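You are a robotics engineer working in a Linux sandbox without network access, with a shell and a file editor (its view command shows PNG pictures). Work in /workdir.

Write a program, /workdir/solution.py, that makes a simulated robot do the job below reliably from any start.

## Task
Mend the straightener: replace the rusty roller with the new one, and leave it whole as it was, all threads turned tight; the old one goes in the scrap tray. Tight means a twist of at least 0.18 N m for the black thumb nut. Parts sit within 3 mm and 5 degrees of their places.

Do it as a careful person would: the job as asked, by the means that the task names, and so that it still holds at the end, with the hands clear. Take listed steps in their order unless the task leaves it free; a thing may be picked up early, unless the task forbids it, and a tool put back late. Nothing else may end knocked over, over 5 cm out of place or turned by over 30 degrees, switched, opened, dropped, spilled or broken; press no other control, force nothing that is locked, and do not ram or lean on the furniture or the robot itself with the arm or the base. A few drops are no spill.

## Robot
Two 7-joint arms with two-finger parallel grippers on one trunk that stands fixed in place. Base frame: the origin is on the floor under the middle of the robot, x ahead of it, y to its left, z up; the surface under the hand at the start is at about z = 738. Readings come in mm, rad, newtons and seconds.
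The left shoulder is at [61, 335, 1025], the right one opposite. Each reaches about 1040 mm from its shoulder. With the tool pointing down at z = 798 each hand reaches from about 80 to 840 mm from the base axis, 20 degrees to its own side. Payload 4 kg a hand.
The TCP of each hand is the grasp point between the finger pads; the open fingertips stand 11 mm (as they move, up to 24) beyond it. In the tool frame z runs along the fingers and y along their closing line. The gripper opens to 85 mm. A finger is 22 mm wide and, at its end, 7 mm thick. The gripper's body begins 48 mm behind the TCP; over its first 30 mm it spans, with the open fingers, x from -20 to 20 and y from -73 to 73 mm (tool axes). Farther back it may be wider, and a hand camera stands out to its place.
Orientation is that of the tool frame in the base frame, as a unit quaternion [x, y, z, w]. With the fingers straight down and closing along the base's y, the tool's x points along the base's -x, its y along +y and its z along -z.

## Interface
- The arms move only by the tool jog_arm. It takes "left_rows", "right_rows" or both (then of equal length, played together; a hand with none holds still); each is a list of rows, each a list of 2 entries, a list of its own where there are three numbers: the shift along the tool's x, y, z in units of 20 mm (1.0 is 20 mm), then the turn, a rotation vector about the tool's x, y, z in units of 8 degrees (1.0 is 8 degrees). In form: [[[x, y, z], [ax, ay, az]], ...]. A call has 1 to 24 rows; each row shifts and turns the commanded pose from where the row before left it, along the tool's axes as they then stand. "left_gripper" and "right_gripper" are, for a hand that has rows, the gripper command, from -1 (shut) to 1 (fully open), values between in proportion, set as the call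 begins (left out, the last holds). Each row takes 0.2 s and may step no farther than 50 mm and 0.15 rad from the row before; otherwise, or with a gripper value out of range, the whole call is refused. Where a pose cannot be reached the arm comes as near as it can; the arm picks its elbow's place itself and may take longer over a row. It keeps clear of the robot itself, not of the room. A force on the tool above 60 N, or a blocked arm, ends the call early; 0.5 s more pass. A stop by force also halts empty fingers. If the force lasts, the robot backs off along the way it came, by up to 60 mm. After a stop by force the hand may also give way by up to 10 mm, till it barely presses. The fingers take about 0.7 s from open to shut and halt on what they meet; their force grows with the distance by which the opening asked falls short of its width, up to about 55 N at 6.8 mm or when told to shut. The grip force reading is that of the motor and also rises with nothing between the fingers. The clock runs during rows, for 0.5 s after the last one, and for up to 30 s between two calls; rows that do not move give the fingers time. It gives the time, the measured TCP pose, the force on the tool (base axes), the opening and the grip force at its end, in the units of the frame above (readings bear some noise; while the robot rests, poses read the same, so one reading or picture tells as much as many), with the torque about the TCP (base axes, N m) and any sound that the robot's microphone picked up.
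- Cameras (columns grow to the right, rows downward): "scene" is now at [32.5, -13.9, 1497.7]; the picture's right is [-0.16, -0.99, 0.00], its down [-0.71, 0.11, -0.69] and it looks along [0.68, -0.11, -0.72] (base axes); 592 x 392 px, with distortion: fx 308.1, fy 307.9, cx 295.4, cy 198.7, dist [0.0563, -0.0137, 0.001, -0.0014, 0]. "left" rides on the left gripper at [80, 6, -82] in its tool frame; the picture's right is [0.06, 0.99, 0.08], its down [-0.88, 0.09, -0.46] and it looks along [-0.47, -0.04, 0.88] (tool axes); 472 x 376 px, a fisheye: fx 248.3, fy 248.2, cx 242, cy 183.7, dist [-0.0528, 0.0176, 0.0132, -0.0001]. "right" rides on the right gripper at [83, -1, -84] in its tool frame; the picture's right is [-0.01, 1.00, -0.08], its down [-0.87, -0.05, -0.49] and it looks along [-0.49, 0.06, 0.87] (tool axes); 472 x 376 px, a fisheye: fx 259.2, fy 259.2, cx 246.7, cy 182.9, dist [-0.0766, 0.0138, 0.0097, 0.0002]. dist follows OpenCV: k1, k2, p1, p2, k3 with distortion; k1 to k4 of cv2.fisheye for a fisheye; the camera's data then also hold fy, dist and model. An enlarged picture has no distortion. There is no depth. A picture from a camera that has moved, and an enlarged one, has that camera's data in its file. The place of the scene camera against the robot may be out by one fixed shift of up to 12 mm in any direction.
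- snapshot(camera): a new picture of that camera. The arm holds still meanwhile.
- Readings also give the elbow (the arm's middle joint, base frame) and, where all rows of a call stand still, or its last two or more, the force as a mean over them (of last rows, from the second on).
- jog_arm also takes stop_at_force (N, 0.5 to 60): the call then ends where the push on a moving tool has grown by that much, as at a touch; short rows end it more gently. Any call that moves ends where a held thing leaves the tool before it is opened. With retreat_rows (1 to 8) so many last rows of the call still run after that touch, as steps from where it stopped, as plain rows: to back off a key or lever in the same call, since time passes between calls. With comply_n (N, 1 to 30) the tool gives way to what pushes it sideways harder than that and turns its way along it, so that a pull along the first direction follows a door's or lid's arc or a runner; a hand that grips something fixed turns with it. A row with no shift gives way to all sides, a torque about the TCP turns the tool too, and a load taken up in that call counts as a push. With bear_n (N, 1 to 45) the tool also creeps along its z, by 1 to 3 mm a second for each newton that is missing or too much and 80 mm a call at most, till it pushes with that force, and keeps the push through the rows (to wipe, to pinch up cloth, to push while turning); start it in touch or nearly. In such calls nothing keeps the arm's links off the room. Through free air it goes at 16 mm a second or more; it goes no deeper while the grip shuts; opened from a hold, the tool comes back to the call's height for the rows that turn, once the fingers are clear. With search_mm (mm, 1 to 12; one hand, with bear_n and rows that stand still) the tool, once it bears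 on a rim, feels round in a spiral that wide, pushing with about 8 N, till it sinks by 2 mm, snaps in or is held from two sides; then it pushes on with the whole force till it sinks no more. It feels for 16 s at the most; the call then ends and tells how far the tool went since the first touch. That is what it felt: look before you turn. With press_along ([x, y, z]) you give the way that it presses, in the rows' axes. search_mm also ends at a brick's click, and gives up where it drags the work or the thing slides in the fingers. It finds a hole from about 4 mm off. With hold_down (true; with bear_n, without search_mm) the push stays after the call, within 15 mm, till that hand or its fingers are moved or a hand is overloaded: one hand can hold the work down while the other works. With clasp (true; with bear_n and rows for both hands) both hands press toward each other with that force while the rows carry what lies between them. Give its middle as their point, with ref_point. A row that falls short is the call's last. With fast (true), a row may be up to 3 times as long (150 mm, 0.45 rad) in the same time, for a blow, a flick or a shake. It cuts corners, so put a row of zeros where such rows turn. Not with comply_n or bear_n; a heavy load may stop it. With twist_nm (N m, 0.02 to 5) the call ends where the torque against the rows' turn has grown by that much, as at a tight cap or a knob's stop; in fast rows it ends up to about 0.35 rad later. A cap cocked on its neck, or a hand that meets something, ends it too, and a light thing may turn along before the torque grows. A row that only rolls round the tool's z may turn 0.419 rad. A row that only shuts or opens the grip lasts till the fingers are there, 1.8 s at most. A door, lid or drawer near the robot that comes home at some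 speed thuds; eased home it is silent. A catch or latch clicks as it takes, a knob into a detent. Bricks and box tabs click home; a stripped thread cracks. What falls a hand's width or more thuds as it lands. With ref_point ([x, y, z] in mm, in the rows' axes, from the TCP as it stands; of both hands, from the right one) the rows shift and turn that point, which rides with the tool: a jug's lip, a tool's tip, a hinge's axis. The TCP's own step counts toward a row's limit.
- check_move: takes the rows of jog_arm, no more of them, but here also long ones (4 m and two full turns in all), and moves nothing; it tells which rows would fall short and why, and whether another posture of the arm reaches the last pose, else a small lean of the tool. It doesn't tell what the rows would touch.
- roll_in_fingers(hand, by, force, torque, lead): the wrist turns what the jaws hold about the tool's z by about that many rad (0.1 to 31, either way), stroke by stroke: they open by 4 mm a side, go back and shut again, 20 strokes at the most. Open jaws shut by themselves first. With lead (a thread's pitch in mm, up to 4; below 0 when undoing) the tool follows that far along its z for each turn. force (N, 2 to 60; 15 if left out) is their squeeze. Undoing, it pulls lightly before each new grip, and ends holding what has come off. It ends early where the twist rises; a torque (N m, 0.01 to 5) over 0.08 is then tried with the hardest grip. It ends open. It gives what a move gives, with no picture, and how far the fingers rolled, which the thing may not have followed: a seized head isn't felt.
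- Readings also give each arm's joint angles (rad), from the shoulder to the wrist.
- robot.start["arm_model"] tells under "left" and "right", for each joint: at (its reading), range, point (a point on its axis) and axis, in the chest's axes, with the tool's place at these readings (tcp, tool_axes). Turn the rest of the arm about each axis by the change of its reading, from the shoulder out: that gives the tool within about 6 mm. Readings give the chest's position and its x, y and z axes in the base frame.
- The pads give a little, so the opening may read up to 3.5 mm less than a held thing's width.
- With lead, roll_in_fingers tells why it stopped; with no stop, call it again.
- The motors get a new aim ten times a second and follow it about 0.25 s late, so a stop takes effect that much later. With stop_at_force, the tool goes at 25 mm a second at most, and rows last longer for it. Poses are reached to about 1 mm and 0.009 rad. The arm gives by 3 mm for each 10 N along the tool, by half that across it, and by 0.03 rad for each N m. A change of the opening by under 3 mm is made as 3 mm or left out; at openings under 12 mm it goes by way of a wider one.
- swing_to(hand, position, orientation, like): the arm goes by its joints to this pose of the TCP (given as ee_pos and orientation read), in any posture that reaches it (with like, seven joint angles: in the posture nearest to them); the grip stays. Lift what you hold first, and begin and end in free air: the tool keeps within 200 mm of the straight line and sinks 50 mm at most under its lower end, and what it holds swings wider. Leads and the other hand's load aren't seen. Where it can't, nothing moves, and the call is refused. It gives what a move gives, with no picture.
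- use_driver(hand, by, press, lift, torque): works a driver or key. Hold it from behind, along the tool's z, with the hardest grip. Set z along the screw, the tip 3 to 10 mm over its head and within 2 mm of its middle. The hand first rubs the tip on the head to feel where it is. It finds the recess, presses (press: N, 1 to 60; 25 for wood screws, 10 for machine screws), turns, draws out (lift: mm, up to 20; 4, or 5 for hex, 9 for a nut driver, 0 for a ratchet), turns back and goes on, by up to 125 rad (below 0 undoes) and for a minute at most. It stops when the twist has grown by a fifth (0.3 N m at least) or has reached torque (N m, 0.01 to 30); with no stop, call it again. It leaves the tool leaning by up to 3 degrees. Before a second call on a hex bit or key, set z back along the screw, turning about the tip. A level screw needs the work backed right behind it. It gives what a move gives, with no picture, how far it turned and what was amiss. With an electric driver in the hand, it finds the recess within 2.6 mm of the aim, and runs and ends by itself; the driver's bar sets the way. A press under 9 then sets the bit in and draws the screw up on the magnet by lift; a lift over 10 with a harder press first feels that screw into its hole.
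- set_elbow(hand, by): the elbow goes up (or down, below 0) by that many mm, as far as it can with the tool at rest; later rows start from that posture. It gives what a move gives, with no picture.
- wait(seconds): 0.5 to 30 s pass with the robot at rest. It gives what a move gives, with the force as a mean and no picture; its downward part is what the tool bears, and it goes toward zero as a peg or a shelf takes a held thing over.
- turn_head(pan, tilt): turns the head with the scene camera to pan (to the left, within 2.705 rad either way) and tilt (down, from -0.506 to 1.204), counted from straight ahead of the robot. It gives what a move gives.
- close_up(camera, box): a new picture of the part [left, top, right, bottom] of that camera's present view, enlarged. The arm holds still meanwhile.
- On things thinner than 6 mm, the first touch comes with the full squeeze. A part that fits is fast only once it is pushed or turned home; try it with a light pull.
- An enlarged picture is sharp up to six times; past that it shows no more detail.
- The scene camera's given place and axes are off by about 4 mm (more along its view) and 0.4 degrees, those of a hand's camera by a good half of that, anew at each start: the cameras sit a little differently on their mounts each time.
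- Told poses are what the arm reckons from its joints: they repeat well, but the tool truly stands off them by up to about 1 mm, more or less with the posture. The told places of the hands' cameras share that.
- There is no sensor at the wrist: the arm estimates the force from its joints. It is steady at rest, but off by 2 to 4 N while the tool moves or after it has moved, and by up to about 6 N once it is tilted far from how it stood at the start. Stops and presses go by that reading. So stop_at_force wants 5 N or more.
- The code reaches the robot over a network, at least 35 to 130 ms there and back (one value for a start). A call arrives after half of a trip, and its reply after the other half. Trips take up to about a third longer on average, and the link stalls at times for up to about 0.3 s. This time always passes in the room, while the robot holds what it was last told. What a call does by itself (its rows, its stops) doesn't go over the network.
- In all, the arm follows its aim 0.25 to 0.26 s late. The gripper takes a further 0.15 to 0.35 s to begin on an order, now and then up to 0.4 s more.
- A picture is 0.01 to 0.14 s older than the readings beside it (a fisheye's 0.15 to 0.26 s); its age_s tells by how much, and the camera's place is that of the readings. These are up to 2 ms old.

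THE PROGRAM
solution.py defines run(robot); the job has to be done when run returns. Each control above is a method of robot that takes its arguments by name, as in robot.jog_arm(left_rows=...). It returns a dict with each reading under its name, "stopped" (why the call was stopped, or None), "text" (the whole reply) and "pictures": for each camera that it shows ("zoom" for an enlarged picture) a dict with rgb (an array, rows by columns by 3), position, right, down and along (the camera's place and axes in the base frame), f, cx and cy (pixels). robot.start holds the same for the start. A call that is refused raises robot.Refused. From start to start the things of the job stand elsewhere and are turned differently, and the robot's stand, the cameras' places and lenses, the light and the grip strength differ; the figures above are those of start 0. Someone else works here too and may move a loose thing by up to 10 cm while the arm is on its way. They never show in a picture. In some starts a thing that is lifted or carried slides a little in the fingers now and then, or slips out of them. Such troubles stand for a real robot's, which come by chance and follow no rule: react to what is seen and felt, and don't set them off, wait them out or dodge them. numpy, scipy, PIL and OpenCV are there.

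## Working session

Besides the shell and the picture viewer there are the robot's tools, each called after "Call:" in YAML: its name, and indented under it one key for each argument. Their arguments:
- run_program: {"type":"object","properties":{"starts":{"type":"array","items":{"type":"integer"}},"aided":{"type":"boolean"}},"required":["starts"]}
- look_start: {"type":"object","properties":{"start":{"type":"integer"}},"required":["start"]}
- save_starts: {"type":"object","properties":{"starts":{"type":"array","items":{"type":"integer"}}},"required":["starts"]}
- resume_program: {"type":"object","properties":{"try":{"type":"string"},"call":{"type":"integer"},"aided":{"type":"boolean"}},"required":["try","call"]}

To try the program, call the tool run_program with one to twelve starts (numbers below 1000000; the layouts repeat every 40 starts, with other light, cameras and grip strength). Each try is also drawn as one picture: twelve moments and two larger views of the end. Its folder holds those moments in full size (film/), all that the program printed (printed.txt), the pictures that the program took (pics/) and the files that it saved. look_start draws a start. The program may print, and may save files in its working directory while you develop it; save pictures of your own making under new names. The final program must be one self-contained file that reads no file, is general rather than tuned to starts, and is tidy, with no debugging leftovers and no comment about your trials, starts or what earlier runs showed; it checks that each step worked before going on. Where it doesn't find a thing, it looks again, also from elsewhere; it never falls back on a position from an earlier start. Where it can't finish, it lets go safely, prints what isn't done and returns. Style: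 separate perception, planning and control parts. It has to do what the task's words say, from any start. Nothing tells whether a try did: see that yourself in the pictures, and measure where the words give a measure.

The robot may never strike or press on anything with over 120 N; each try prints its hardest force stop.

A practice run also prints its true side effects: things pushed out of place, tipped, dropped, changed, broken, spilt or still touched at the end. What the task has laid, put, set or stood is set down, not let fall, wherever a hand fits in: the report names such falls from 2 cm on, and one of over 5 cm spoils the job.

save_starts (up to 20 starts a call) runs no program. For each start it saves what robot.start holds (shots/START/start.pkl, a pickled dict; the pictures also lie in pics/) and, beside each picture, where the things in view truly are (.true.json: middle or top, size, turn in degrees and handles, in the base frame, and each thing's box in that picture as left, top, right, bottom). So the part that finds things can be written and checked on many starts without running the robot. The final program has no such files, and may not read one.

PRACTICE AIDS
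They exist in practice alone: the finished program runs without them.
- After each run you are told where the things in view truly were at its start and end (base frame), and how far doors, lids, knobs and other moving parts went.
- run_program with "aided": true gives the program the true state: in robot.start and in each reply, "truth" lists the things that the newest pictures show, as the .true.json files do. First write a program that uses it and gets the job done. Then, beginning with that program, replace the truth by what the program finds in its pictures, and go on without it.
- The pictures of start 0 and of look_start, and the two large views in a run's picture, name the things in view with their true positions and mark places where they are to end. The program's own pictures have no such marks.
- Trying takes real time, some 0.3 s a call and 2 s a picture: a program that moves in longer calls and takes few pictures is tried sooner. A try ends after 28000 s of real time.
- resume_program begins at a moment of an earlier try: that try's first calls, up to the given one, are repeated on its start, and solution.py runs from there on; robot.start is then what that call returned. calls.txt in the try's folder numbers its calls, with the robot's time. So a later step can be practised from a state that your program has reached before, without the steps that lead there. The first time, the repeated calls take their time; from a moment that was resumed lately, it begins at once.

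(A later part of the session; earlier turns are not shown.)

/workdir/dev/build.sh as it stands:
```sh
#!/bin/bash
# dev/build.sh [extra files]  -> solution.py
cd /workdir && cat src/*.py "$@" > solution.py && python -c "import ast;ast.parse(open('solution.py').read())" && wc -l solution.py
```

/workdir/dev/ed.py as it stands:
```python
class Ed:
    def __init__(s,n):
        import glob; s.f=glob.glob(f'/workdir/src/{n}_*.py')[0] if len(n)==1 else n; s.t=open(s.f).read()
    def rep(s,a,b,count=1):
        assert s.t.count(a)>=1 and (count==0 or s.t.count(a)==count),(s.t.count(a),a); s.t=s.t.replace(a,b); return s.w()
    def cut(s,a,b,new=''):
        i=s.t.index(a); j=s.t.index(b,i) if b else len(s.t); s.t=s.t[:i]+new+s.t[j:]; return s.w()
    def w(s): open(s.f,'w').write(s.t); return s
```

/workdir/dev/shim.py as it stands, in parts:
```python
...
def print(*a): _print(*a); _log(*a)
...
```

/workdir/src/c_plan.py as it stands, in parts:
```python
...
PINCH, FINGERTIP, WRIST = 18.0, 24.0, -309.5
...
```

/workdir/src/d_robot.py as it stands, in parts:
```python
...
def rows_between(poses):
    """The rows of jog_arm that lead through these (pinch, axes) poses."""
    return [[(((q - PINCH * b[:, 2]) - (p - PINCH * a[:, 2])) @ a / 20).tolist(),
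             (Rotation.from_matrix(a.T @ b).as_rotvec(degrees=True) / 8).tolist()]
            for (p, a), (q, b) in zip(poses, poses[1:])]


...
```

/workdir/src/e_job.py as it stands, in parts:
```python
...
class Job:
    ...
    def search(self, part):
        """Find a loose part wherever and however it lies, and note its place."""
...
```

```bash
cd /workdir && sed -n 1030,1085p runs/025_start18/log.txt | cut -c1-230 | grep -v "level_st\|find_part"; sed -n 68,92p runs/025_start21/log.txt | cut -c1-230; sed -n 116,165p runs/025_start21/log.txt | cut -c1-200
```

```text
 > clear_hands 
  #496 806s jaws 10 w 9.9 0.0 F [-1.1  1.4 -1.8] Tz 0.06 0.06 
  #497 808s mv [581.9  99.9 857.3] S(149,0) e [-0.8  0.1 -1.1] [-0.2 -0.2  0.1] F [-0.6  0.  -0.4] Tz 0.03 w 9.9  [ 0.5  1.2 -0.9  0.7  0.8  1.5  1.6]
  #498 813s mv [ 275. -360. 1045.] S(0,0) e [0.  0.6 0.9] [0.1 0.  0. ] F [-1.2  1.2 -0.1] Tz 0.08 w 9.9  
 > screw_on first thumb nut
  = plan_spin right [582.96, 99.37, 857.25] -> [S(149,0),S(-71,0)] (0.0s)
  > make_ready first thumb nut right
  > sight_nut right first thumb nut [S(-71,0),S(149,0)]
   #500 819s mv [583.   99.4 857.3] S(-71,0) e [-0.8  0.8  0.6] [-0.4 -0.3 -0.1] F [-1.4 -1.3 -1.6] Tz 0.1 w 32.0  
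   #502 pic right [185, 155, 264, 234] TRUTH ('black thumb nut', (540.0, 200.0, 756.0), -129.0, 180)
   = find_rings view nut [582.96, 99.37, 827.25] 8 -> [] (0.0s)
While trying to screw the first thumb nut tight: the first thumb nut is not seen on its stud
 > clear_hands 
  #503 824s mv [ 275. -360. 1045.] S(0,0) e [-1.1 -0.9 -1.1] [ 0.6  0.1 -0.1] F [-0.6  0.7 -1.3] Tz -0.12 w 32.0  
 > screw_on first thumb nut
  = plan_spin right [582.96, 99.37, 857.25] -> [S(149,0),S(-71,0)] (0.0s)
  > make_ready first thumb nut right
   > locate first thumb nut right
    > inspect right nut P([582.96  99.37 810.4 ],None) 3
     #504 828s mv [553.6  75.3 921.3] S(39,0) e [ 0.2 -0.5  0.1] [ 0.  -0.1  0.2] F [-1.1  0.7 -0.8] Tz 0.07 w 32.0  
     #506 pic right [182, 79, 261, 158] 
      = find_rings view nut [582.96, 99.37, 827.25] 5 -> [] (0.0s)
    > search first thumb nut
     #507 833s mv [ 275. -360. 1045.] S(0,0) e [-0.3 -1.  -0.6] [ 0.3 -0.1  0.1] F [-1.7  0.  -1.5] Tz 0.1 w 32.0  
     #508 836s mv [ 594.5   94.3 1063.6] S(-24,0) e [1.  1.7 0.7] [ 0.   0.  -0.1] F [-1.8  1.6  1.8] Tz -0.06 w 37.2  
     #510 pic left [149, 49, 324, 225] 
      = find_rings view nut [582.96, 99.37, 762.19] 170.00 -> [[541.51, 201.41, 762.19],[571.14, 106.66, 762.19]] (0.2s)
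     > examine first thumb nut [542.01, 200.89, 755.34]
      #511 841s mv [ 510.4  280.8 1073.6] S(30,0) e [ 0.5 -0.1 -1.1] [ 0.1 -0.3 -0.1] F [0.2 0.2 2.6] Tz 0.02 w 37.2  
      #513 pic left [243, 106, 322, 185] 
      #514 844s mv [ 595.4  133.6 1073.6] S(30,0) e [ 0.3 -0.9 -1.3] [ 0.2 -0.4 -0.1] F [-1.2  0.3  1.1] Tz -0.02 w 37.2  
      #516 pic left [151, 100, 230, 178] 
        = wholeness -> 0.44
        = wholeness -> 0.38
       = fit_ring [view,view] nut [542.01, 200.89, 755.34] 745.34 -> [0.38,[539.68, 201.43, 755.82],[0.01, 0.04, -1.0]] (4.8s)
      = fit_part [view,view] nut [542.01, 200.89, 755.34] 745.34 -> [0.38,P([539.68 201.43 762.19],None,tilt 180 to -180)] (4.8s)
     = examine  -> [0.38,P([539.68 201.43 762.19],None,tilt 180 to -180)] (4.8s)
    > confirm first thumb nut right
    = confirm  -> False (0.0s)
   > stand_aside first thumb nut 
    > take left first thumb nut P([539.68 201.43 762.19],None,tilt 180 to -180) S(-15,-35)
     #517 854s mv [539.7 201.4 857.3] S(-15,0) e [ 0.6  1.1 -0.1] [ 0.   0.  -0.1] F [-0.4 -1.1  1. ] Tz 0.09 w 37.2  [ 0.   0.6 -0.4  1.6  0.3  1.  -0.2]
   #43 75s jaws 34 w 34.4 0.0 F [0.8 2.3 3.9] Tz -0.1 -0.04 
   #44 79s mv [676.4  60.8 818.8] S(-28,9) e [-2.   1.  -0.6] [-0. -0. -0.] F [0.  1.8 3.6] Tz 0.0 w 34.4  [ 0.6  1.2 -0.   0.5  0.2  1.4 -1.1]
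   #45 80s jaws 0 w 24.8 66.3 F [0.  2.  1.5] Tz 0.0 -0.23 
   #46 84s mv [675.8  61.1 819. ] S(92,9) e [ 0.6 -0.8  0.3] [0.3 0.1 0.2] F [4.3 3.5 2.4] Tz -0.04 w 24.8  
   #47 86s jaws 34 w 34.4 0.0 F [1.5 2.1 3.5] Tz -0.04 0.07 
   #48 90s mv [675.8  61.1 819. ] S(-28,9) e [-1.5 -0.9 -0.8] [0.2 0.  0.1] F [-1.3  1.4  1.8] Tz -0.12 w 34.4  [ 0.6  1.2 -0.   0.5  0.2  1.4 -1.1]
   #49 91s jaws 0 w 24.8 66.3 F [2.2 3.8 1.5] Tz -0.12 -0.27 
   #50 95s mv [675.3  60.8 819. ] S(92,9) e [ 1.  -1.4  0.2] [ 0.3 -0.1 -0. ] F [7.7 6.  3.2] Tz -0.21 w 24.3  
   #51 97s jaws 34 w 34.4 0.0 F [2.2 2.8 3. ] Tz -0.21 -0.11 
   #52 101s mv [675.3  60.8 819. ] S(-28,9) e [-1.8 -0.9 -1. ] [-0.  -0.   0.1] F [1.1 0.4 2.8] Tz -0.1 w 34.4  [ 0.6  1.2 -0.   0.5  0.1  1.4 -1.1]
   #53 103s jaws 0 w 24.3 66.8 F [3.4 3.6 1.7] Tz -0.1 -0.12 
   #54 106s mv [674.8  60.5 819.1] S(92,9) e [ 1.7 -1.6  0.2] [0.3 0.3 0.4] F [6.7 5.2 2.5] Tz -0.04 w 24.3  
   #55 108s jaws 34 w 34.4 0.1 F [0.5 0.5 2.2] Tz -0.04 0.01 
   #56 112s mv [674.8  60.5 819.1] S(-28,9) e [-1.2 -0.4 -1.1] [ 0.1 -0.   0.1] F [0.1 1.7 2.5] Tz -0.24 w 34.4  [ 0.6  1.2  0.   0.5  0.1  1.4 -1.1]
   #57 114s jaws 0 w 24.3 66.4 F [3.5 3.2 2.4] Tz -0.24 -0.16 
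   #58 118s mv [674.4  60.4 819.1] S(92,9) e [ 2.1 -1.   0.1] [0.2 0.2 0.5] F [10.4  6.2  1.5] Tz -0.03 w 24.3  
   #59 119s jaws 34 w 34.4 0.0 F [2.  3.1 1.9] Tz -0.03 0.0 
   #60 123s mv [674.4  60.4 819.1] S(-28,9) e [-2.1 -0.7 -1.2] [ 0.  -0.2  0. ] F [2.3 1.8 3.6] Tz -0.3 w 34.4  [ 0.6  1.2  0.   0.5  0.1  1.4 -1.1]
   #61 125s jaws 0 w 24.3 66.5 F [4.2 3.7 1.3] Tz -0.3 -0.08 
   #62 128s mv [673.8  60.2 819.1] S(92,9) e [ 2.6 -2.1  0.2] [0.1 0.1 0.1] F [9.1 5.3 2.7] Tz -0.11 w 24.3  
   #63 130s jaws 34 w 34.4 0.2 F [-0.9  2.9  3.7] Tz -0.11 -0.07 
   #64 134s mv [673.8  60.2 819.1] S(-28,9) e [-2.1 -1.2 -0.5] [0.2 0.2 0.1] F [-0.7  1.9  2.7] Tz -0.28 w 34.4  [ 0.6  1.2  0.1  0.5  0.1  1.4 -1.1]
   #65 135s jaws 0 w 24.3 66.3 F [6.1 6.9 3. ] Tz -0.28 -0.09 
   #66 139s mv [673.2  59.9 819.2] S(92,9) e [ 3.3 -2.  -0.1] [-0.1  0.2  0.4] F [9.7 4.9 2. ] Tz -0.09 w 24.3  
   #67 141s jaws 34 w 34.4 0.0 F [-0.4  2.1  2.5] Tz -0.09 0.04 
   > sight_nut right first thumb nut [S(92,9),S(-28,9)]
    #83 185s mv [676.4  60.8 852.8] S(92,9) e [ 2.2 -3.3  2.2] [-0.1  0.2  0.3] F [1.9 1.7 1.9] Tz -0.18 w 34.4  
    #85 pic right [195, 199, 273, 278] TRUTH ('black thumb nut', (676.0, 61.0, 817.0), 45.0, 0)
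    = find_rings view nut [676.36, 60.76, 822.83] 8 -> [[676.45, 59.32, 822.83]] (0.0s)
    #86 190s mv [676.4  60.8 852.8] S(-28,9) e [ 1.5 -1.3  1.1] [0.2 0.1 0.2] F [0.3 0.7 3.6] Tz -0.15 w 34.4  
    #88 pic right [197, 207, 276, 285] 
    = find_rings view nut [676.36, 60.76, 822.83] 8 -> [[675.13, 61.67, 822.83]] (0.0s)
    = crossing_of_sights [[view,[676.45, 59.32, 822.83]],[view,[675.13, 61.67, 822.83]]] -> [676.52, 60.81, 826.2] (0.0s)
   = sight_nut  -> [676.52, 60.81, 826.2] (0.1s)
   > reach_round right nut P([676.52  60.81 804.66],None) S(-28,9)
    #89 193s mv [676.5  60.8 848.5] S(-28,9) e [ 1.2 -0.6  0.7] [0.4 0.1 0. ] F [3.  0.6 3.7] Tz -0.27 w 34.4  [ 0.6  1.2  0.1  0.4  0.   1.5 -1.1]
    #90 196s mv [676.5  60.8 818.5] S(-28,9) e [ 0.8 -1.5  0.1] [-0.2 -0.3 -0. ] F [1.9 1.8 3.5] Tz 0.18 w 34.4  
   #91 197s jaws 0 w 24.3 67.0 F [4.  2.4 3.2] Tz 0.18 0.2 
   #92 201s mv [676.5  60.8 818.8] S(92,9) e [-0.3  1.8  1.2] [-0.1  0.3  0.2] F [-0.8  5.1  4.2] Tz -0.05 w 24.3  
   #93 202s jaws 34 w 34.4 0.1 F [0.6 1.8 2.1] Tz -0.05 -0.01 
   #94 206s mv [676.5  60.8 818.8] S(-28,9) e [-0.6 -1.2 -0.4] [ 0.  -0.   0.4] F [0.4 1.3 3. ] Tz 0.01 w 34.4  [ 0.7  1.2  0.2  0.5 -0.   1.4 -1.1]
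   #95 208s jaws 0 w 24.3 66.4 F [0.5 3.2 3.4] Tz 0.01 -0.18 
   #96 211s mv [676.3  60.4 819. ] S(92,9) e [-0.3  1.6  0.4] [-0.2  0.2  0.1] F [3.1 7.1 4.9] Tz -0.21 w 24.3  
   #97 213s jaws 34 w 34.4 0.0 F [1.5 2.5 2.5] Tz -0.21 -0.19 
   #98 217s mv [676.3  60.4 819. ] S(-28,9) e [-0.7 -1.4 -1.1] [-0.1  0.1  0.1] F [1.7 0.7 2. ] Tz 0.12 w 34.4  [ 0.7  1.2  0.2  0.5 -0.   1.4 -1.1]
   #99 218s jaws 0 w 24.3 66.9 F [2.5 4.3 2.2] Tz 0.12 -0.1 
   #100 222s mv [676.1  60.  819. ] S(92,9) e [0.2 1.9 0.3] [-0.   0.3  0.2] F [3.8 7.8 2. ] Tz -0.06 w 24.3  
   #101 224s jaws 34 w 34.4 0.1 F [1.1 2.9 1.9] Tz -0.06 -0.06 
   #102 228s mv [676.1  60.  819. ] S(-28,9) e [-1.1 -1.4 -0.4] [-0.1 -0.2 -0.1] F [2.  1.3 1.6] Tz -0.16 w 34.4  [ 0.7  1.2  0.2  0.5 -0.   1.4 -1.1]
   #103 230s jaws 0 w 24.3 66.3 F [4.8 5.7 3.3] Tz -0.16 -0.1 
   #104 233s mv [675.8  59.6 819.2] S(92,9) e [0.4 1.3 0.4] [-0.1  0.2  0.3] F [3.9 7.5 0.8] Tz -0.27 w 24.3  
   #105 235s jaws 34 w 34.4 0.0 F [-1.2  2.7  0.4] Tz -0.27 -0.24 
   #106 239s mv [675.8  59.6 819.2] S(-28,9) e [-1.1 -1.5 -0.6] [-0.2  0.1  0.5] F [1.4 1.4 0.7] Tz -0.08 w 33.9  [ 0.7  1.2  0.2  0.5 -0.   1.4 -1.1]
   #107 240s jaws 0 w 24.3 67.1 F [3.6 6.4 2.7] Tz -0.08 -0.08 
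   #108 244s mv [675.5  59.2 819.4] S(92,9) e [1.  1.7 0.1] [-0.1  0.3  0.3] F [5.9 8.3 4.3] Tz -0.04 w 24.3  
   #109 246s jaws 34 w 33.9 0.2 F [0.8 2.7 4. ] Tz -0.04 -0.04 
   #110 250s mv [675.5  59.2 819.4] S(-28,9) e [-1.7 -0.9 -1.4] [ 0.  -0.2  0.2] F [-0.3  1.1  2. ] Tz -0.05 w 33.9  [ 0.7  1.2  0.2  0.5 -0.   1.4 -1.1]
   #111 251s jaws 0 w 24.3 67.0 F [4.8 5.7 1.5] Tz -0.05 -0.14 
   #112 254s mv [675.   58.9 819.3] S(92,9) e [1.2 1.5 0.9] [-0.1  0.6  0.3] F [8.4 8.4 4.8] Tz 0.02 w 24.3  
   #113 256s jaws 34 w 34.4 0.0 F [0.  1.5 4. ] Tz 0.02 0.04 
   #114 260s mv [675.   58.9 819.3] S(-28,9) e [-1.4 -1.4 -0.6] [ 0.1 -0.   0.1] F [0.7 1.4 2.3] Tz -0.03 w 34.4  [ 0.7  1.2  0.2  0.5 -0.   1.4 -1.1]
   #115 261s jaws 0 w 24.3 66.6 F [8.5 8.4 2.6] Tz -0.03 0.09 
   #116 265s mv [674.5  58.5 819.5] S(92,9) e [1.4 1.2 1.3] [-0.4  0.3  0.1] F [4.8 6.3 1.2] Tz -0.1 w 24.3  
   #117 267s jaws 34 w 33.9 0.0 F [-0.4  1.3  1.2] Tz -0.1 -0.03 
   #118 271s mv [674.5  58.5 819.5] S(-28,9) e [-1.5 -1.5 -1.2] [-0.1 -0.2  0.2] F [-0.2  3.4  2. ] Tz -0.1 w 34.4  [ 0.7  1.2  0.2  0.5 -0.   1.4 -1.1]
   #119 272s jaws 0 w 24.3 66.9 F [1.5 6.2 1.7] Tz -0.1 -0.17 
   #120 276s mv [674.1  58.  819.5] S(92,9) e [ 2.  -0.4  1.3] [-0.5  0.2  0.3] F [7.6 6.3 2.8] Tz -0.15 w 24.3  
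   #121 278s jaws 34 w 34.4 0.0 F [2.7 3.  3. ] Tz -0.15 -0.11 
   #122 281s mv [674.1  58.  819.5] S(-28,9) e [-1.1 -1.1 -0.5] [ 0.1  0.2 -0.1] F [2.1 2.3 3.3] Tz -0.08 w 34.4  [ 0.7  1.2  0.2  0.5 -0.   1.4 -1.1]
   #123 283s jaws 0 w 24.3 67.0 F [3.4 5.6 1.7] Tz -0.08 0.01 
   #124 287s mv [673.7  57.7 819.6] S(92,9) e [2.1 1.1 1.1] [-0.7  0.4  0.4] F [7.3 7.6 4.8] Tz -0.01 w 24.3  
   #125 288s jaws 34 w 34.4 0.1 F [1.2 1.9 3. ] Tz -0.01 -0.04 
   #126 292s mv [673.7  57.7 819.6] S(-28,9) e [-1.7 -0.3 -0.5] [-0.  -0.   0.1] F [2.2 6.  1.3] Tz -0.14 w 34.4  [ 0.7  1.2  0.2  0.5 -0.   1.4 -1.1]
   #127 293s jaws 0 w 24.3 66.4 F [ 9.  10.4  2.3] Tz -0.14 -0.04 
   #128 297s mv [673.2  57.6 819.8] S(92,9) e [2.8 0.9 1.2] [-0.7  0.4  0.3] F [ 9.  11.4  4.3] Tz -0.14 w 24.3  
```

```bash
cd /workdir && cp solution.py /tmp/solution_keep.py && cat > solution.py <<'E'
import numpy as np
from scipy.spatial.transform import Rotation as R
def run(robot):
    r = robot.wait(seconds=0.5)
    def pose(r): return np.array(r["right_ee_pos"]), R.from_quat(r["right_orientation"])
    def test(name, row, calls=2, n=24):
        nonlocal r
        p, q = pose(r)
        for _ in range(calls):
            r = robot.jog_arm(right_rows=[row] * n)
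        p2, q2 = pose(r)
        print(name, row, "want", (np.array(row[0]) * 20 * n * calls).round(2), (np.array(row[1]) * 8 * n * calls).round(2), "got", q.inv().apply(p2 - p).round(2), (q.inv() * q2).as_rotvec(degrees=True).round(2))
    test("pre", [[0.02, 0.02, 0.0], [0, 0, 0]], 1)
    test("tiny", [[0.004, 0.002, 0.0], [0, 0, 0]], 4)
    test("mixed", [[0.014, 0.004, 0.0], [0, 0, 0]], 3)
    test("mixed2", [[0.016, 0.0012, 0.0], [0, 0, 0]], 4)
    test("rot", [[0, 0, 0], [0.004, 0, 0.014]], 3)
    test("rot2", [[0, 0, 0.004], [0, 0, 0.1]], 2)
    test("rot3", [[0, 0, 0.001], [0, 0, -0.05]], 4)
    test("rot4", [[0.0, 0.0, 0.01], [0, 0, 0.1]], 1)
E
for f in runs/02[1-5]_start*/log.txt; do awk -v f=$f '/> start_nut/{s=1} s&&/= find_post/{print f, prev; s=0} {prev=$0}' $f; done | sed 's/runs.//; s/.log.txt//' | grep -o "^[0-9a-z_]*\|e \[[^]]*\]" | paste - - | tr -d '[]' | awk '{print $5}' | sort -n | uniq -c
```

```text
      2 1.3
      2 1.5
      2 1.6
      2 1.7
      1 2.4
      3 2.5
      4 2.6
      3 2.7
      2 2.8
      1 2.9
      6 3.
      6 3.1
      5 3.2
      3 3.3
     11 3.4
      3 3.5
      3 3.6
      2 3.7
      3 3.8
      3 3.9
      2 4.1
      2 4.2
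      1 4.3
      3 4.4
      2 4.5
      4 4.7
      3 4.8
      2 4.9
```

Call:
run_program:
  starts: [21]
  aided: true

```text
start 21: the program ran to its end; ended at 121 s after 23 calls; force stops 0; side effects: none; picture: runs/026_start21/film.png
truly, at the start (base frame, mm): roller middle [578.0, -167.0, 742.0], turned -108.0 degrees; roller middle [674.0, 1.0, 775.0], turned -78.0 degrees; roller middle [685.0, -55.0, 775.0], turned -78.0 degrees; yellow top plate middle [694.0, -24.0, 799.0], turned -78.0 degrees; black thumb nut middle [676.0, 61.0, 814.0], turned -78.0 degrees; black thumb nut middle [711.0, -109.0, 814.0], turned -78.0 degrees; scrap top [559.0, 150.0, 739.0], turned -99.0 degrees; scrap tray middle [559.0, 150.0, 749.0], turned -99.0 degrees
truly, at the end (base frame, mm): roller middle [578.0, -167.0, 742.0], turned -108.0 degrees; roller middle [674.0, 1.0, 775.0], turned -78.0 degrees; brass spacer middle [674.0, 1.0, 787.0], turned -78.0 degrees; roller middle [685.0, -55.0, 775.0], turned -78.0 degrees; brass spacer middle [685.0, -55.0, 787.0], turned -78.0 degrees; yellow top plate middle [694.0, -24.0, 799.0], turned -78.0 degrees; black thumb nut middle [676.0, 61.0, 814.0], turned -78.0 degrees; black thumb nut middle [711.0, -109.0, 814.0], turned -78.0 degrees; scrap top [559.0, 150.0, 739.0], turned -99.0 degrees; scrap tray middle [559.0, 150.0, 749.0], turned -99.0 degrees
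pre [[0.02, 0.02, 0.0], [0, 0, 0]] want [9.6 9.6 0. ] [0 0 0] got [ 9.02  9.58 -0.12] [0. 0. 0.]
tiny [[0.004, 0.002, 0.0], [0, 0, 0]] want [7.68 3.84 0.  ] [0 0 0] got [10.3  -0.32  0.28] [0. 0. 0.]
mixed [[0.014, 0.004, 0.0], [0, 0, 0]] want [20.16  5.76  0.  ] [0 0 0] got [21.81  7.66 -0.34] [0. 0. 0.]
mixed2 [[0.016, 0.0012, 0.0], [0, 0, 0]] want [30.72  2.3   0.  ] [0 0 0] got [28.8  -0.46  0.44] [0. 0. 0.]
rot [[0, 0, 0], [0.004, 0, 0.014]] want [0 0 0] [2.3  0.   8.06] got [-0.4  0.3 -0.4] [2.3  0.11 8.03]
rot2 [[0, 0, 0.004], [0, 0, 0.1]] want [0.   0.   3.84] [ 0.   0.  38.4] got [ 0.14 -0.34  4.62] [2.000e-02 6.000e-02 3.826e+01]
rot3 [[0, 0, 0.001], [0, 0, -0.05]] want [0.   0.   1.92] [  0.    0.  -38.4] got [-0.21  0.08  0.1 ] [ -0.28  -0.08 -38.15]
rot4 [[0.0, 0.0, 0.01], [0, 0, 0.1]] want [0.  0.  4.8] [ 0.   0.  19.2] got [-0.03  0.48  4.79] [ 0.15 -0.13 18.81]
```

```bash
cd /workdir && dev/py - <<'E'
from ed import Ed
d=Ed('d')
d.cut('def rows_between','class Arm:')
d.rep('''        self.robot, self.side, self.reply = robot, side, robot.start
''','''        self.robot, self.side, self.reply = robot, side, robot.start
        self.remainder = np.zeros(3)
''')
d.rep('''    def jog(self, rows''','''    def rows_through(self, poses):
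        """The rows that lead through these (pinch, axes) poses. Rows count in tenths of a mm; the rest carries over."""
        rows = []
        for (p, a), (q, b) in zip(poses, poses[1:]):
            step = (q - PINCH * b[:, 2]) - (p - PINCH * a[:, 2]) + self.remainder
            shift = np.round(step @ a, 1)
            self.remainder = step - a @ shift
            rows.append([(shift / 20).tolist(), (Rotation.from_matrix(a.T @ b).as_rotvec(degrees=True) / 8).tolist()])
        return rows

    def jog(self, rows''')
d.rep('rows = rows_between(','rows = self.rows_through(')
E
dev/build.sh dev/shim.py
cat > /tmp/n.py <<'E'
import glob,re,numpy as np
out=[]
for f in glob.glob('runs/02[0-5]_start*/log.txt'):
    L=open(f).read().split('\n'); s=int(re.search(r'start(\d+)',f)[1])
    for i,l in enumerate(L):
        if '> screw_down' in l and 'find_post' in L[i-2]:
            mv=[x for x in L[i-3:i+12] if ' mv ' in x]
            g=lambda x,k:np.array(re.search(k+r' \[(.*?)\]',x)[1].split(),float)
            j=max(n for n in range(i) if '> start_nut' in L[n]); tries=sum('check_hold' in x for x in L[j:i])
            out.append((s,f[5:8],l.split()[3],tries,6-g(mv[0],' e')[2],g(mv[0],'mv')[:2],[float(g(x,' e')[2]) for x in mv[1:6]],(g(mv[2],'F')-g(mv[3],'F')).round(0),re.search(r'S\(.*?,(.*?)\)',l)[1]))
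for o in sorted(out,key=lambda o:(o[0],o[2],o[1])):
    if o[0] in {x[0] for x in out if x[4]<1.9 or x[4]>4 or x[3]>1}: print(*o[:4],'%.1f'%o[4],*o[5:])
E
python /tmp/n.py
```

```text
1781 solution.py
2 023 first 1 2.6 [674.5 -42.9] [4.4, 4.3, 0.4, 0.4, 1.3] [-3.  0.  6.] 0
2 024 first 1 2.5 [674.2 -42.8] [1.0, 0.9, -0.7, -0.4, 0.2] [-1. -1.  1.] 0
2 024 second 1 4.4 [ 697.8 -203.5] [2.6, 2.7, 1.1, 0.5, 0.9] [1. 0. 4.] 0
6 024 first 1 1.5 [675.   37.5] [1.0, 1.1, 0.7, 0.4, 1.1] [1. 1. 3.] 6
6 024 second 1 1.2 [ 712.8 -134.5] [1.0, 0.9, -0.8, 0.9, 0.5] [-3.  0.  0.] 0
10 024 first 1 4.7 [699.4  12.1] [2.3, 2.5, -0.7, 0.2, 0.2] [4. 2. 2.] 9
10 024 second 1 3.5 [ 688.8 -160.4] [3.5, 3.6, 0.2, 1.6, 1.4] [-1.  0.  4.] 0
15 025 first 1 1.1 [674.2  61.4] [1.0, 0.8, -0.5, 0.8, 0.8] [ 1. -2.  3.] 9
15 025 second 1 1.2 [ 690.7 -101. ] [1.0, 1.1, 0.4, 0.3, 1.6] [-2. -1.  1.] 0
18 021 first 1 4.3 [582.5  98.9] [1.0, 1.3, 0.9, 0.2, 0.9] [0. 2. 3.] 0
18 025 first 1 1.3 [581.9  99.9] [1.0, 1.6, 0.8, -1.1, 0.9] [ 1. -0.  5.] 0
18 025 first 1 4.7 [582.3  99.6] [2.3, 2.6, 0.9, 0.5, 1.4] [ 3. -2.  3.] 0
18 021 second 1 1.5 [592.8 -58.9] [1.0, -1.9, 1.3, -0.1, 0.3] [ 1. -2.  1.] 0
18 025 second 1 4.3 [593.  -59.2] [1.0, 1.1, 1.0, 0.5, 0.7] [ 4. -1.  1.] 0
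19 021 first 1 2.8 [722.4 -81.6] [1.0, 1.0, 1.5, 2.3, 1.0] [ 1.  1. -2.] 3
19 025 first 1 2.7 [722.6 -81.2] [4.3, 4.2, 0.5, -0.0, 0.8] [ 0. -1.  4.] 3
19 021 second 1 1.8 [ 698.1 -262.4] [1.0, 0.1, 0.8, -0.4, 1.7] [ 0. -2. -1.] 0
19 025 second 1 2.2 [ 698.3 -261.9] [1.0, 0.6, 0.6, 0.0, 1.6] [ 0. -3.  1.] 0
21 021 first 1 3.5 [676.2  61.4] [3.5, 3.5, 0.4, 0.0, 1.4] [ 1. -3.  5.] 9
21 025 first 1 2.8 [676.4  61.2] [1.0, 0.6, -0.5, 0.0, 0.5] [-2. -0.  2.] 9
21 021 second 1 4.5 [ 710.1 -107.7] [2.5, 2.4, 0.6, 0.3, 0.7] [-4. -1.  6.] 0
21 025 second 1 3.0 [ 711.3 -109.4] [0.9, 1.1, 1.1, 0.2, 0.3] [-1.  2. -0.] 0
23 022 first 1 1.6 [727.1 -60.3] [1.0, 1.1, 0.5, 0.3, 0.7] [1. 1. 4.] 6
23 022 second 1 1.3 [ 692.4 -240.3] [1.0, 0.7, 1.7, 1.1, 1.2] [-1.  2.  1.] 0
24 021 first 1 1.9 [635.5   5.1] [1.0, 1.1, 0.9, 0.2, 1.0] [ 3. -1.  0.] 0
24 021 second 1 1.6 [ 630.6 -161.7] [1.0, 1.0, 0.5, -0.2, 1.6] [-5.  0.  2.] 0
28 021 first 1 1.9 [ 617.7 -133.4] [1.0, 0.8, 0.2, 0.6, -0.2] [-0.  5.  0.] 0
28 021 second 1 1.6 [ 606.5 -295.6] [1.0, 1.4, 0.1, -0.0, -0.0] [1. 1. 0.] 0
31 022 first 1 2.6 [631.2   6.2] [0.2, -0.7, 1.3, 0.4, 0.4] [-3.  5. -5.] 0
31 022 second 1 4.5 [ 633.1 -167.6] [2.4, 2.9, 0.4, 0.2, 0.2] [ 1. -2.  2.] 0
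34 022 first 1 1.1 [675.1  54.9] [1.0, -1.8, 0.9, 0.8, 1.1] [ 4. -2. -4.] 9
34 022 second 1 4.4 [ 685.5 -116.1] [1.0, 1.0, 0.2, 1.2, 1.6] [ 0. -1.  4.] 0
37 022 first 1 1.3 [620.5 -33.4] [-0.4, -1.0, -0.3, 1.1, 0.7] [ 1. -0. -2.] 0
37 022 second 1 3.6 [ 609.7 -210.2] [3.4, 3.6, 0.7, 0.4, 1.1] [-1.  0.  6.] 0
38 022 first 2 2.4 [609.7  72. ] [1.0, 1.0, 2.0, 1.3, 1.3] [-6. -0. -2.] 0
38 022 second 1 2.5 [ 613.6 -107.5] [1.0, 0.8, 0.4, 0.2, 1.2] [-6.  0.  0.] 0
39 022 first 1 1.8 [690.5 -85.7] [1.2, 1.1, 1.0, 0.8, 1.8] [ 2. -6.  0.] 0
39 022 second 1 1.7 [ 673.  -263.1] [1.0, 0.9, 0.6, -0.3, -0.1] [-0. -2.  0.] 0
```

```bash
cd /workdir && cat > /tmp/n2.py <<'E'
import glob,re,numpy as np
out=[]
g=lambda x,k:np.array(re.search(k+r' \[(.*?)\]',x)[1].split(),float)
hd=lambda x:float(re.search(r'S\((.*?),',x)[1])
for f in glob.glob('runs/02[0-5]_start*/log.txt'):
    L=open(f).read().split('\n'); s=int(re.search(r'start(\d+)',f)[1])
    for i,l in enumerate(L):
        if '> screw_down' in l and 'find_post' in L[i-2]:
            end=next(n for n in range(i,len(L)) if '= screw_down' in L[n] or 'While' in L[n])
            mv=[x for x in L[i-3:end] if ' mv ' in x]
            turns=-np.diff([hd(x) for x in mv]).clip(max=0).sum()/360
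            z=[g(x,'mv')[2]+g(x,' e')[2] for x in mv]
            seated=eval(L[i-2].split('->')[1].split('(')[0])[2]
            out.append((s,f[5:8],l.split()[3],'depth %.1f'%(6-g(mv[0],' e')[2]),'over seat %.1f'%(z[0]-seated),'turns %.1f'%turns,re.search(r'w [\d.]+ ?(\d*)',mv[0])[1],'Fz',g(L[i-4],'F')[2],[float(g(x,'F')[2]) for x in mv[:4]]))
for o in sorted(out):
    if o[0] in (2,6,10,15,18,21,23,34,37,0,1): print(*o)
E
python /tmp/n2.py
```

```text
0 024 first depth 2.9 over seat 5.2 turns 6.5 7 Fz 0.6 [1.7, 3.1, 1.3, 0.0]
0 024 second depth 3.0 over seat 5.1 turns 6.4 6 Fz 0.9 [0.3, 2.2, 1.7, 0.1]
2 023 first depth 2.6 over seat 5.4 turns 5.7  Fz 1.0 [3.8, 5.1, 5.2, -0.5]
2 024 first depth 2.5 over seat 5.5 turns 5.7 8 Fz 0.0 [-0.8, 1.3, 1.8, 1.0]
2 024 second depth 4.4 over seat 3.6 turns 5.7  Fz -0.8 [1.6, 3.3, 5.2, 0.7]
6 024 first depth 1.5 over seat 7.1 turns 6.8 6 Fz 0.5 [2.5, 3.8, 3.1, 0.4]
6 024 second depth 1.2 over seat 7.4 turns 6.9 6 Fz 0.3 [0.9, 2.8, -0.2, -0.3]
10 024 first depth 4.7 over seat 3.8 turns 5.2  Fz 0.0 [2.9, 4.0, 2.2, 0.2]
10 024 second depth 3.5 over seat 5.0 turns 5.2  Fz -1.5 [2.3, 3.7, 2.6, -1.2]
15 025 first depth 1.1 over seat 7.0 turns 7.1 8 Fz 0.3 [-1.2, -0.6, 2.3, -0.7]
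15 025 second depth 1.2 over seat 6.9 turns 7.2 7 Fz -0.4 [-0.7, 0.5, -0.3, -1.0]
18 021 first depth 4.3 over seat 3.7 turns 5.0 7 Fz -0.5 [1.7, 1.3, 2.8, -0.2]
18 021 second depth 1.5 over seat 6.5 turns 5.1 7 Fz -1.7 [1.2, 2.8, -1.2, -1.8]
18 025 first depth 1.3 over seat 6.6 turns 0.6 7 Fz 0.3 [0.4, 1.7, 2.9, -1.8]
18 025 first depth 4.7 over seat 3.2 turns 5.0  Fz -0.1 [0.9, 2.9, 2.4, -0.8]
18 025 second depth 4.3 over seat 3.6 turns 5.0 7 Fz 0.3 [0.8, 3.1, 0.7, -0.6]
21 021 first depth 3.5 over seat 5.1 turns 5.6  Fz 3.3 [6.2, 7.5, 6.9, 1.7]
21 021 second depth 4.5 over seat 4.1 turns 5.6  Fz 1.4 [5.7, 8.0, 8.2, 2.4]
21 025 first depth 2.8 over seat 5.8 turns 5.6 8 Fz 2.2 [3.9, 5.9, 5.0, 2.8]
21 025 second depth 3.0 over seat 5.6 turns 5.6 7 Fz 3.0 [5.4, 5.9, 2.3, 2.4]
23 022 first depth 1.6 over seat 7.5 turns 7.2 6 Fz 0.3 [2.3, 4.0, 4.0, 0.5]
23 022 second depth 1.3 over seat 7.8 turns 7.2 5 Fz 0.4 [1.5, 3.5, 2.7, 1.4]
34 022 first depth 1.1 over seat 7.4 turns 5.4 6 Fz -1.8 [0.6, 2.0, -3.5, 0.0]
34 022 second depth 4.4 over seat 4.1 turns 5.4 7 Fz -1.1 [-0.5, 1.5, 2.4, -1.4]
37 022 first depth 1.3 over seat 7.5 turns 5.6 6 Fz -2.2 [-0.2, -1.4, -3.7, -2.0]
37 022 second depth 3.6 over seat 5.2 turns 5.7  Fz -0.6 [3.4, 5.0, 4.9, -1.2]
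```

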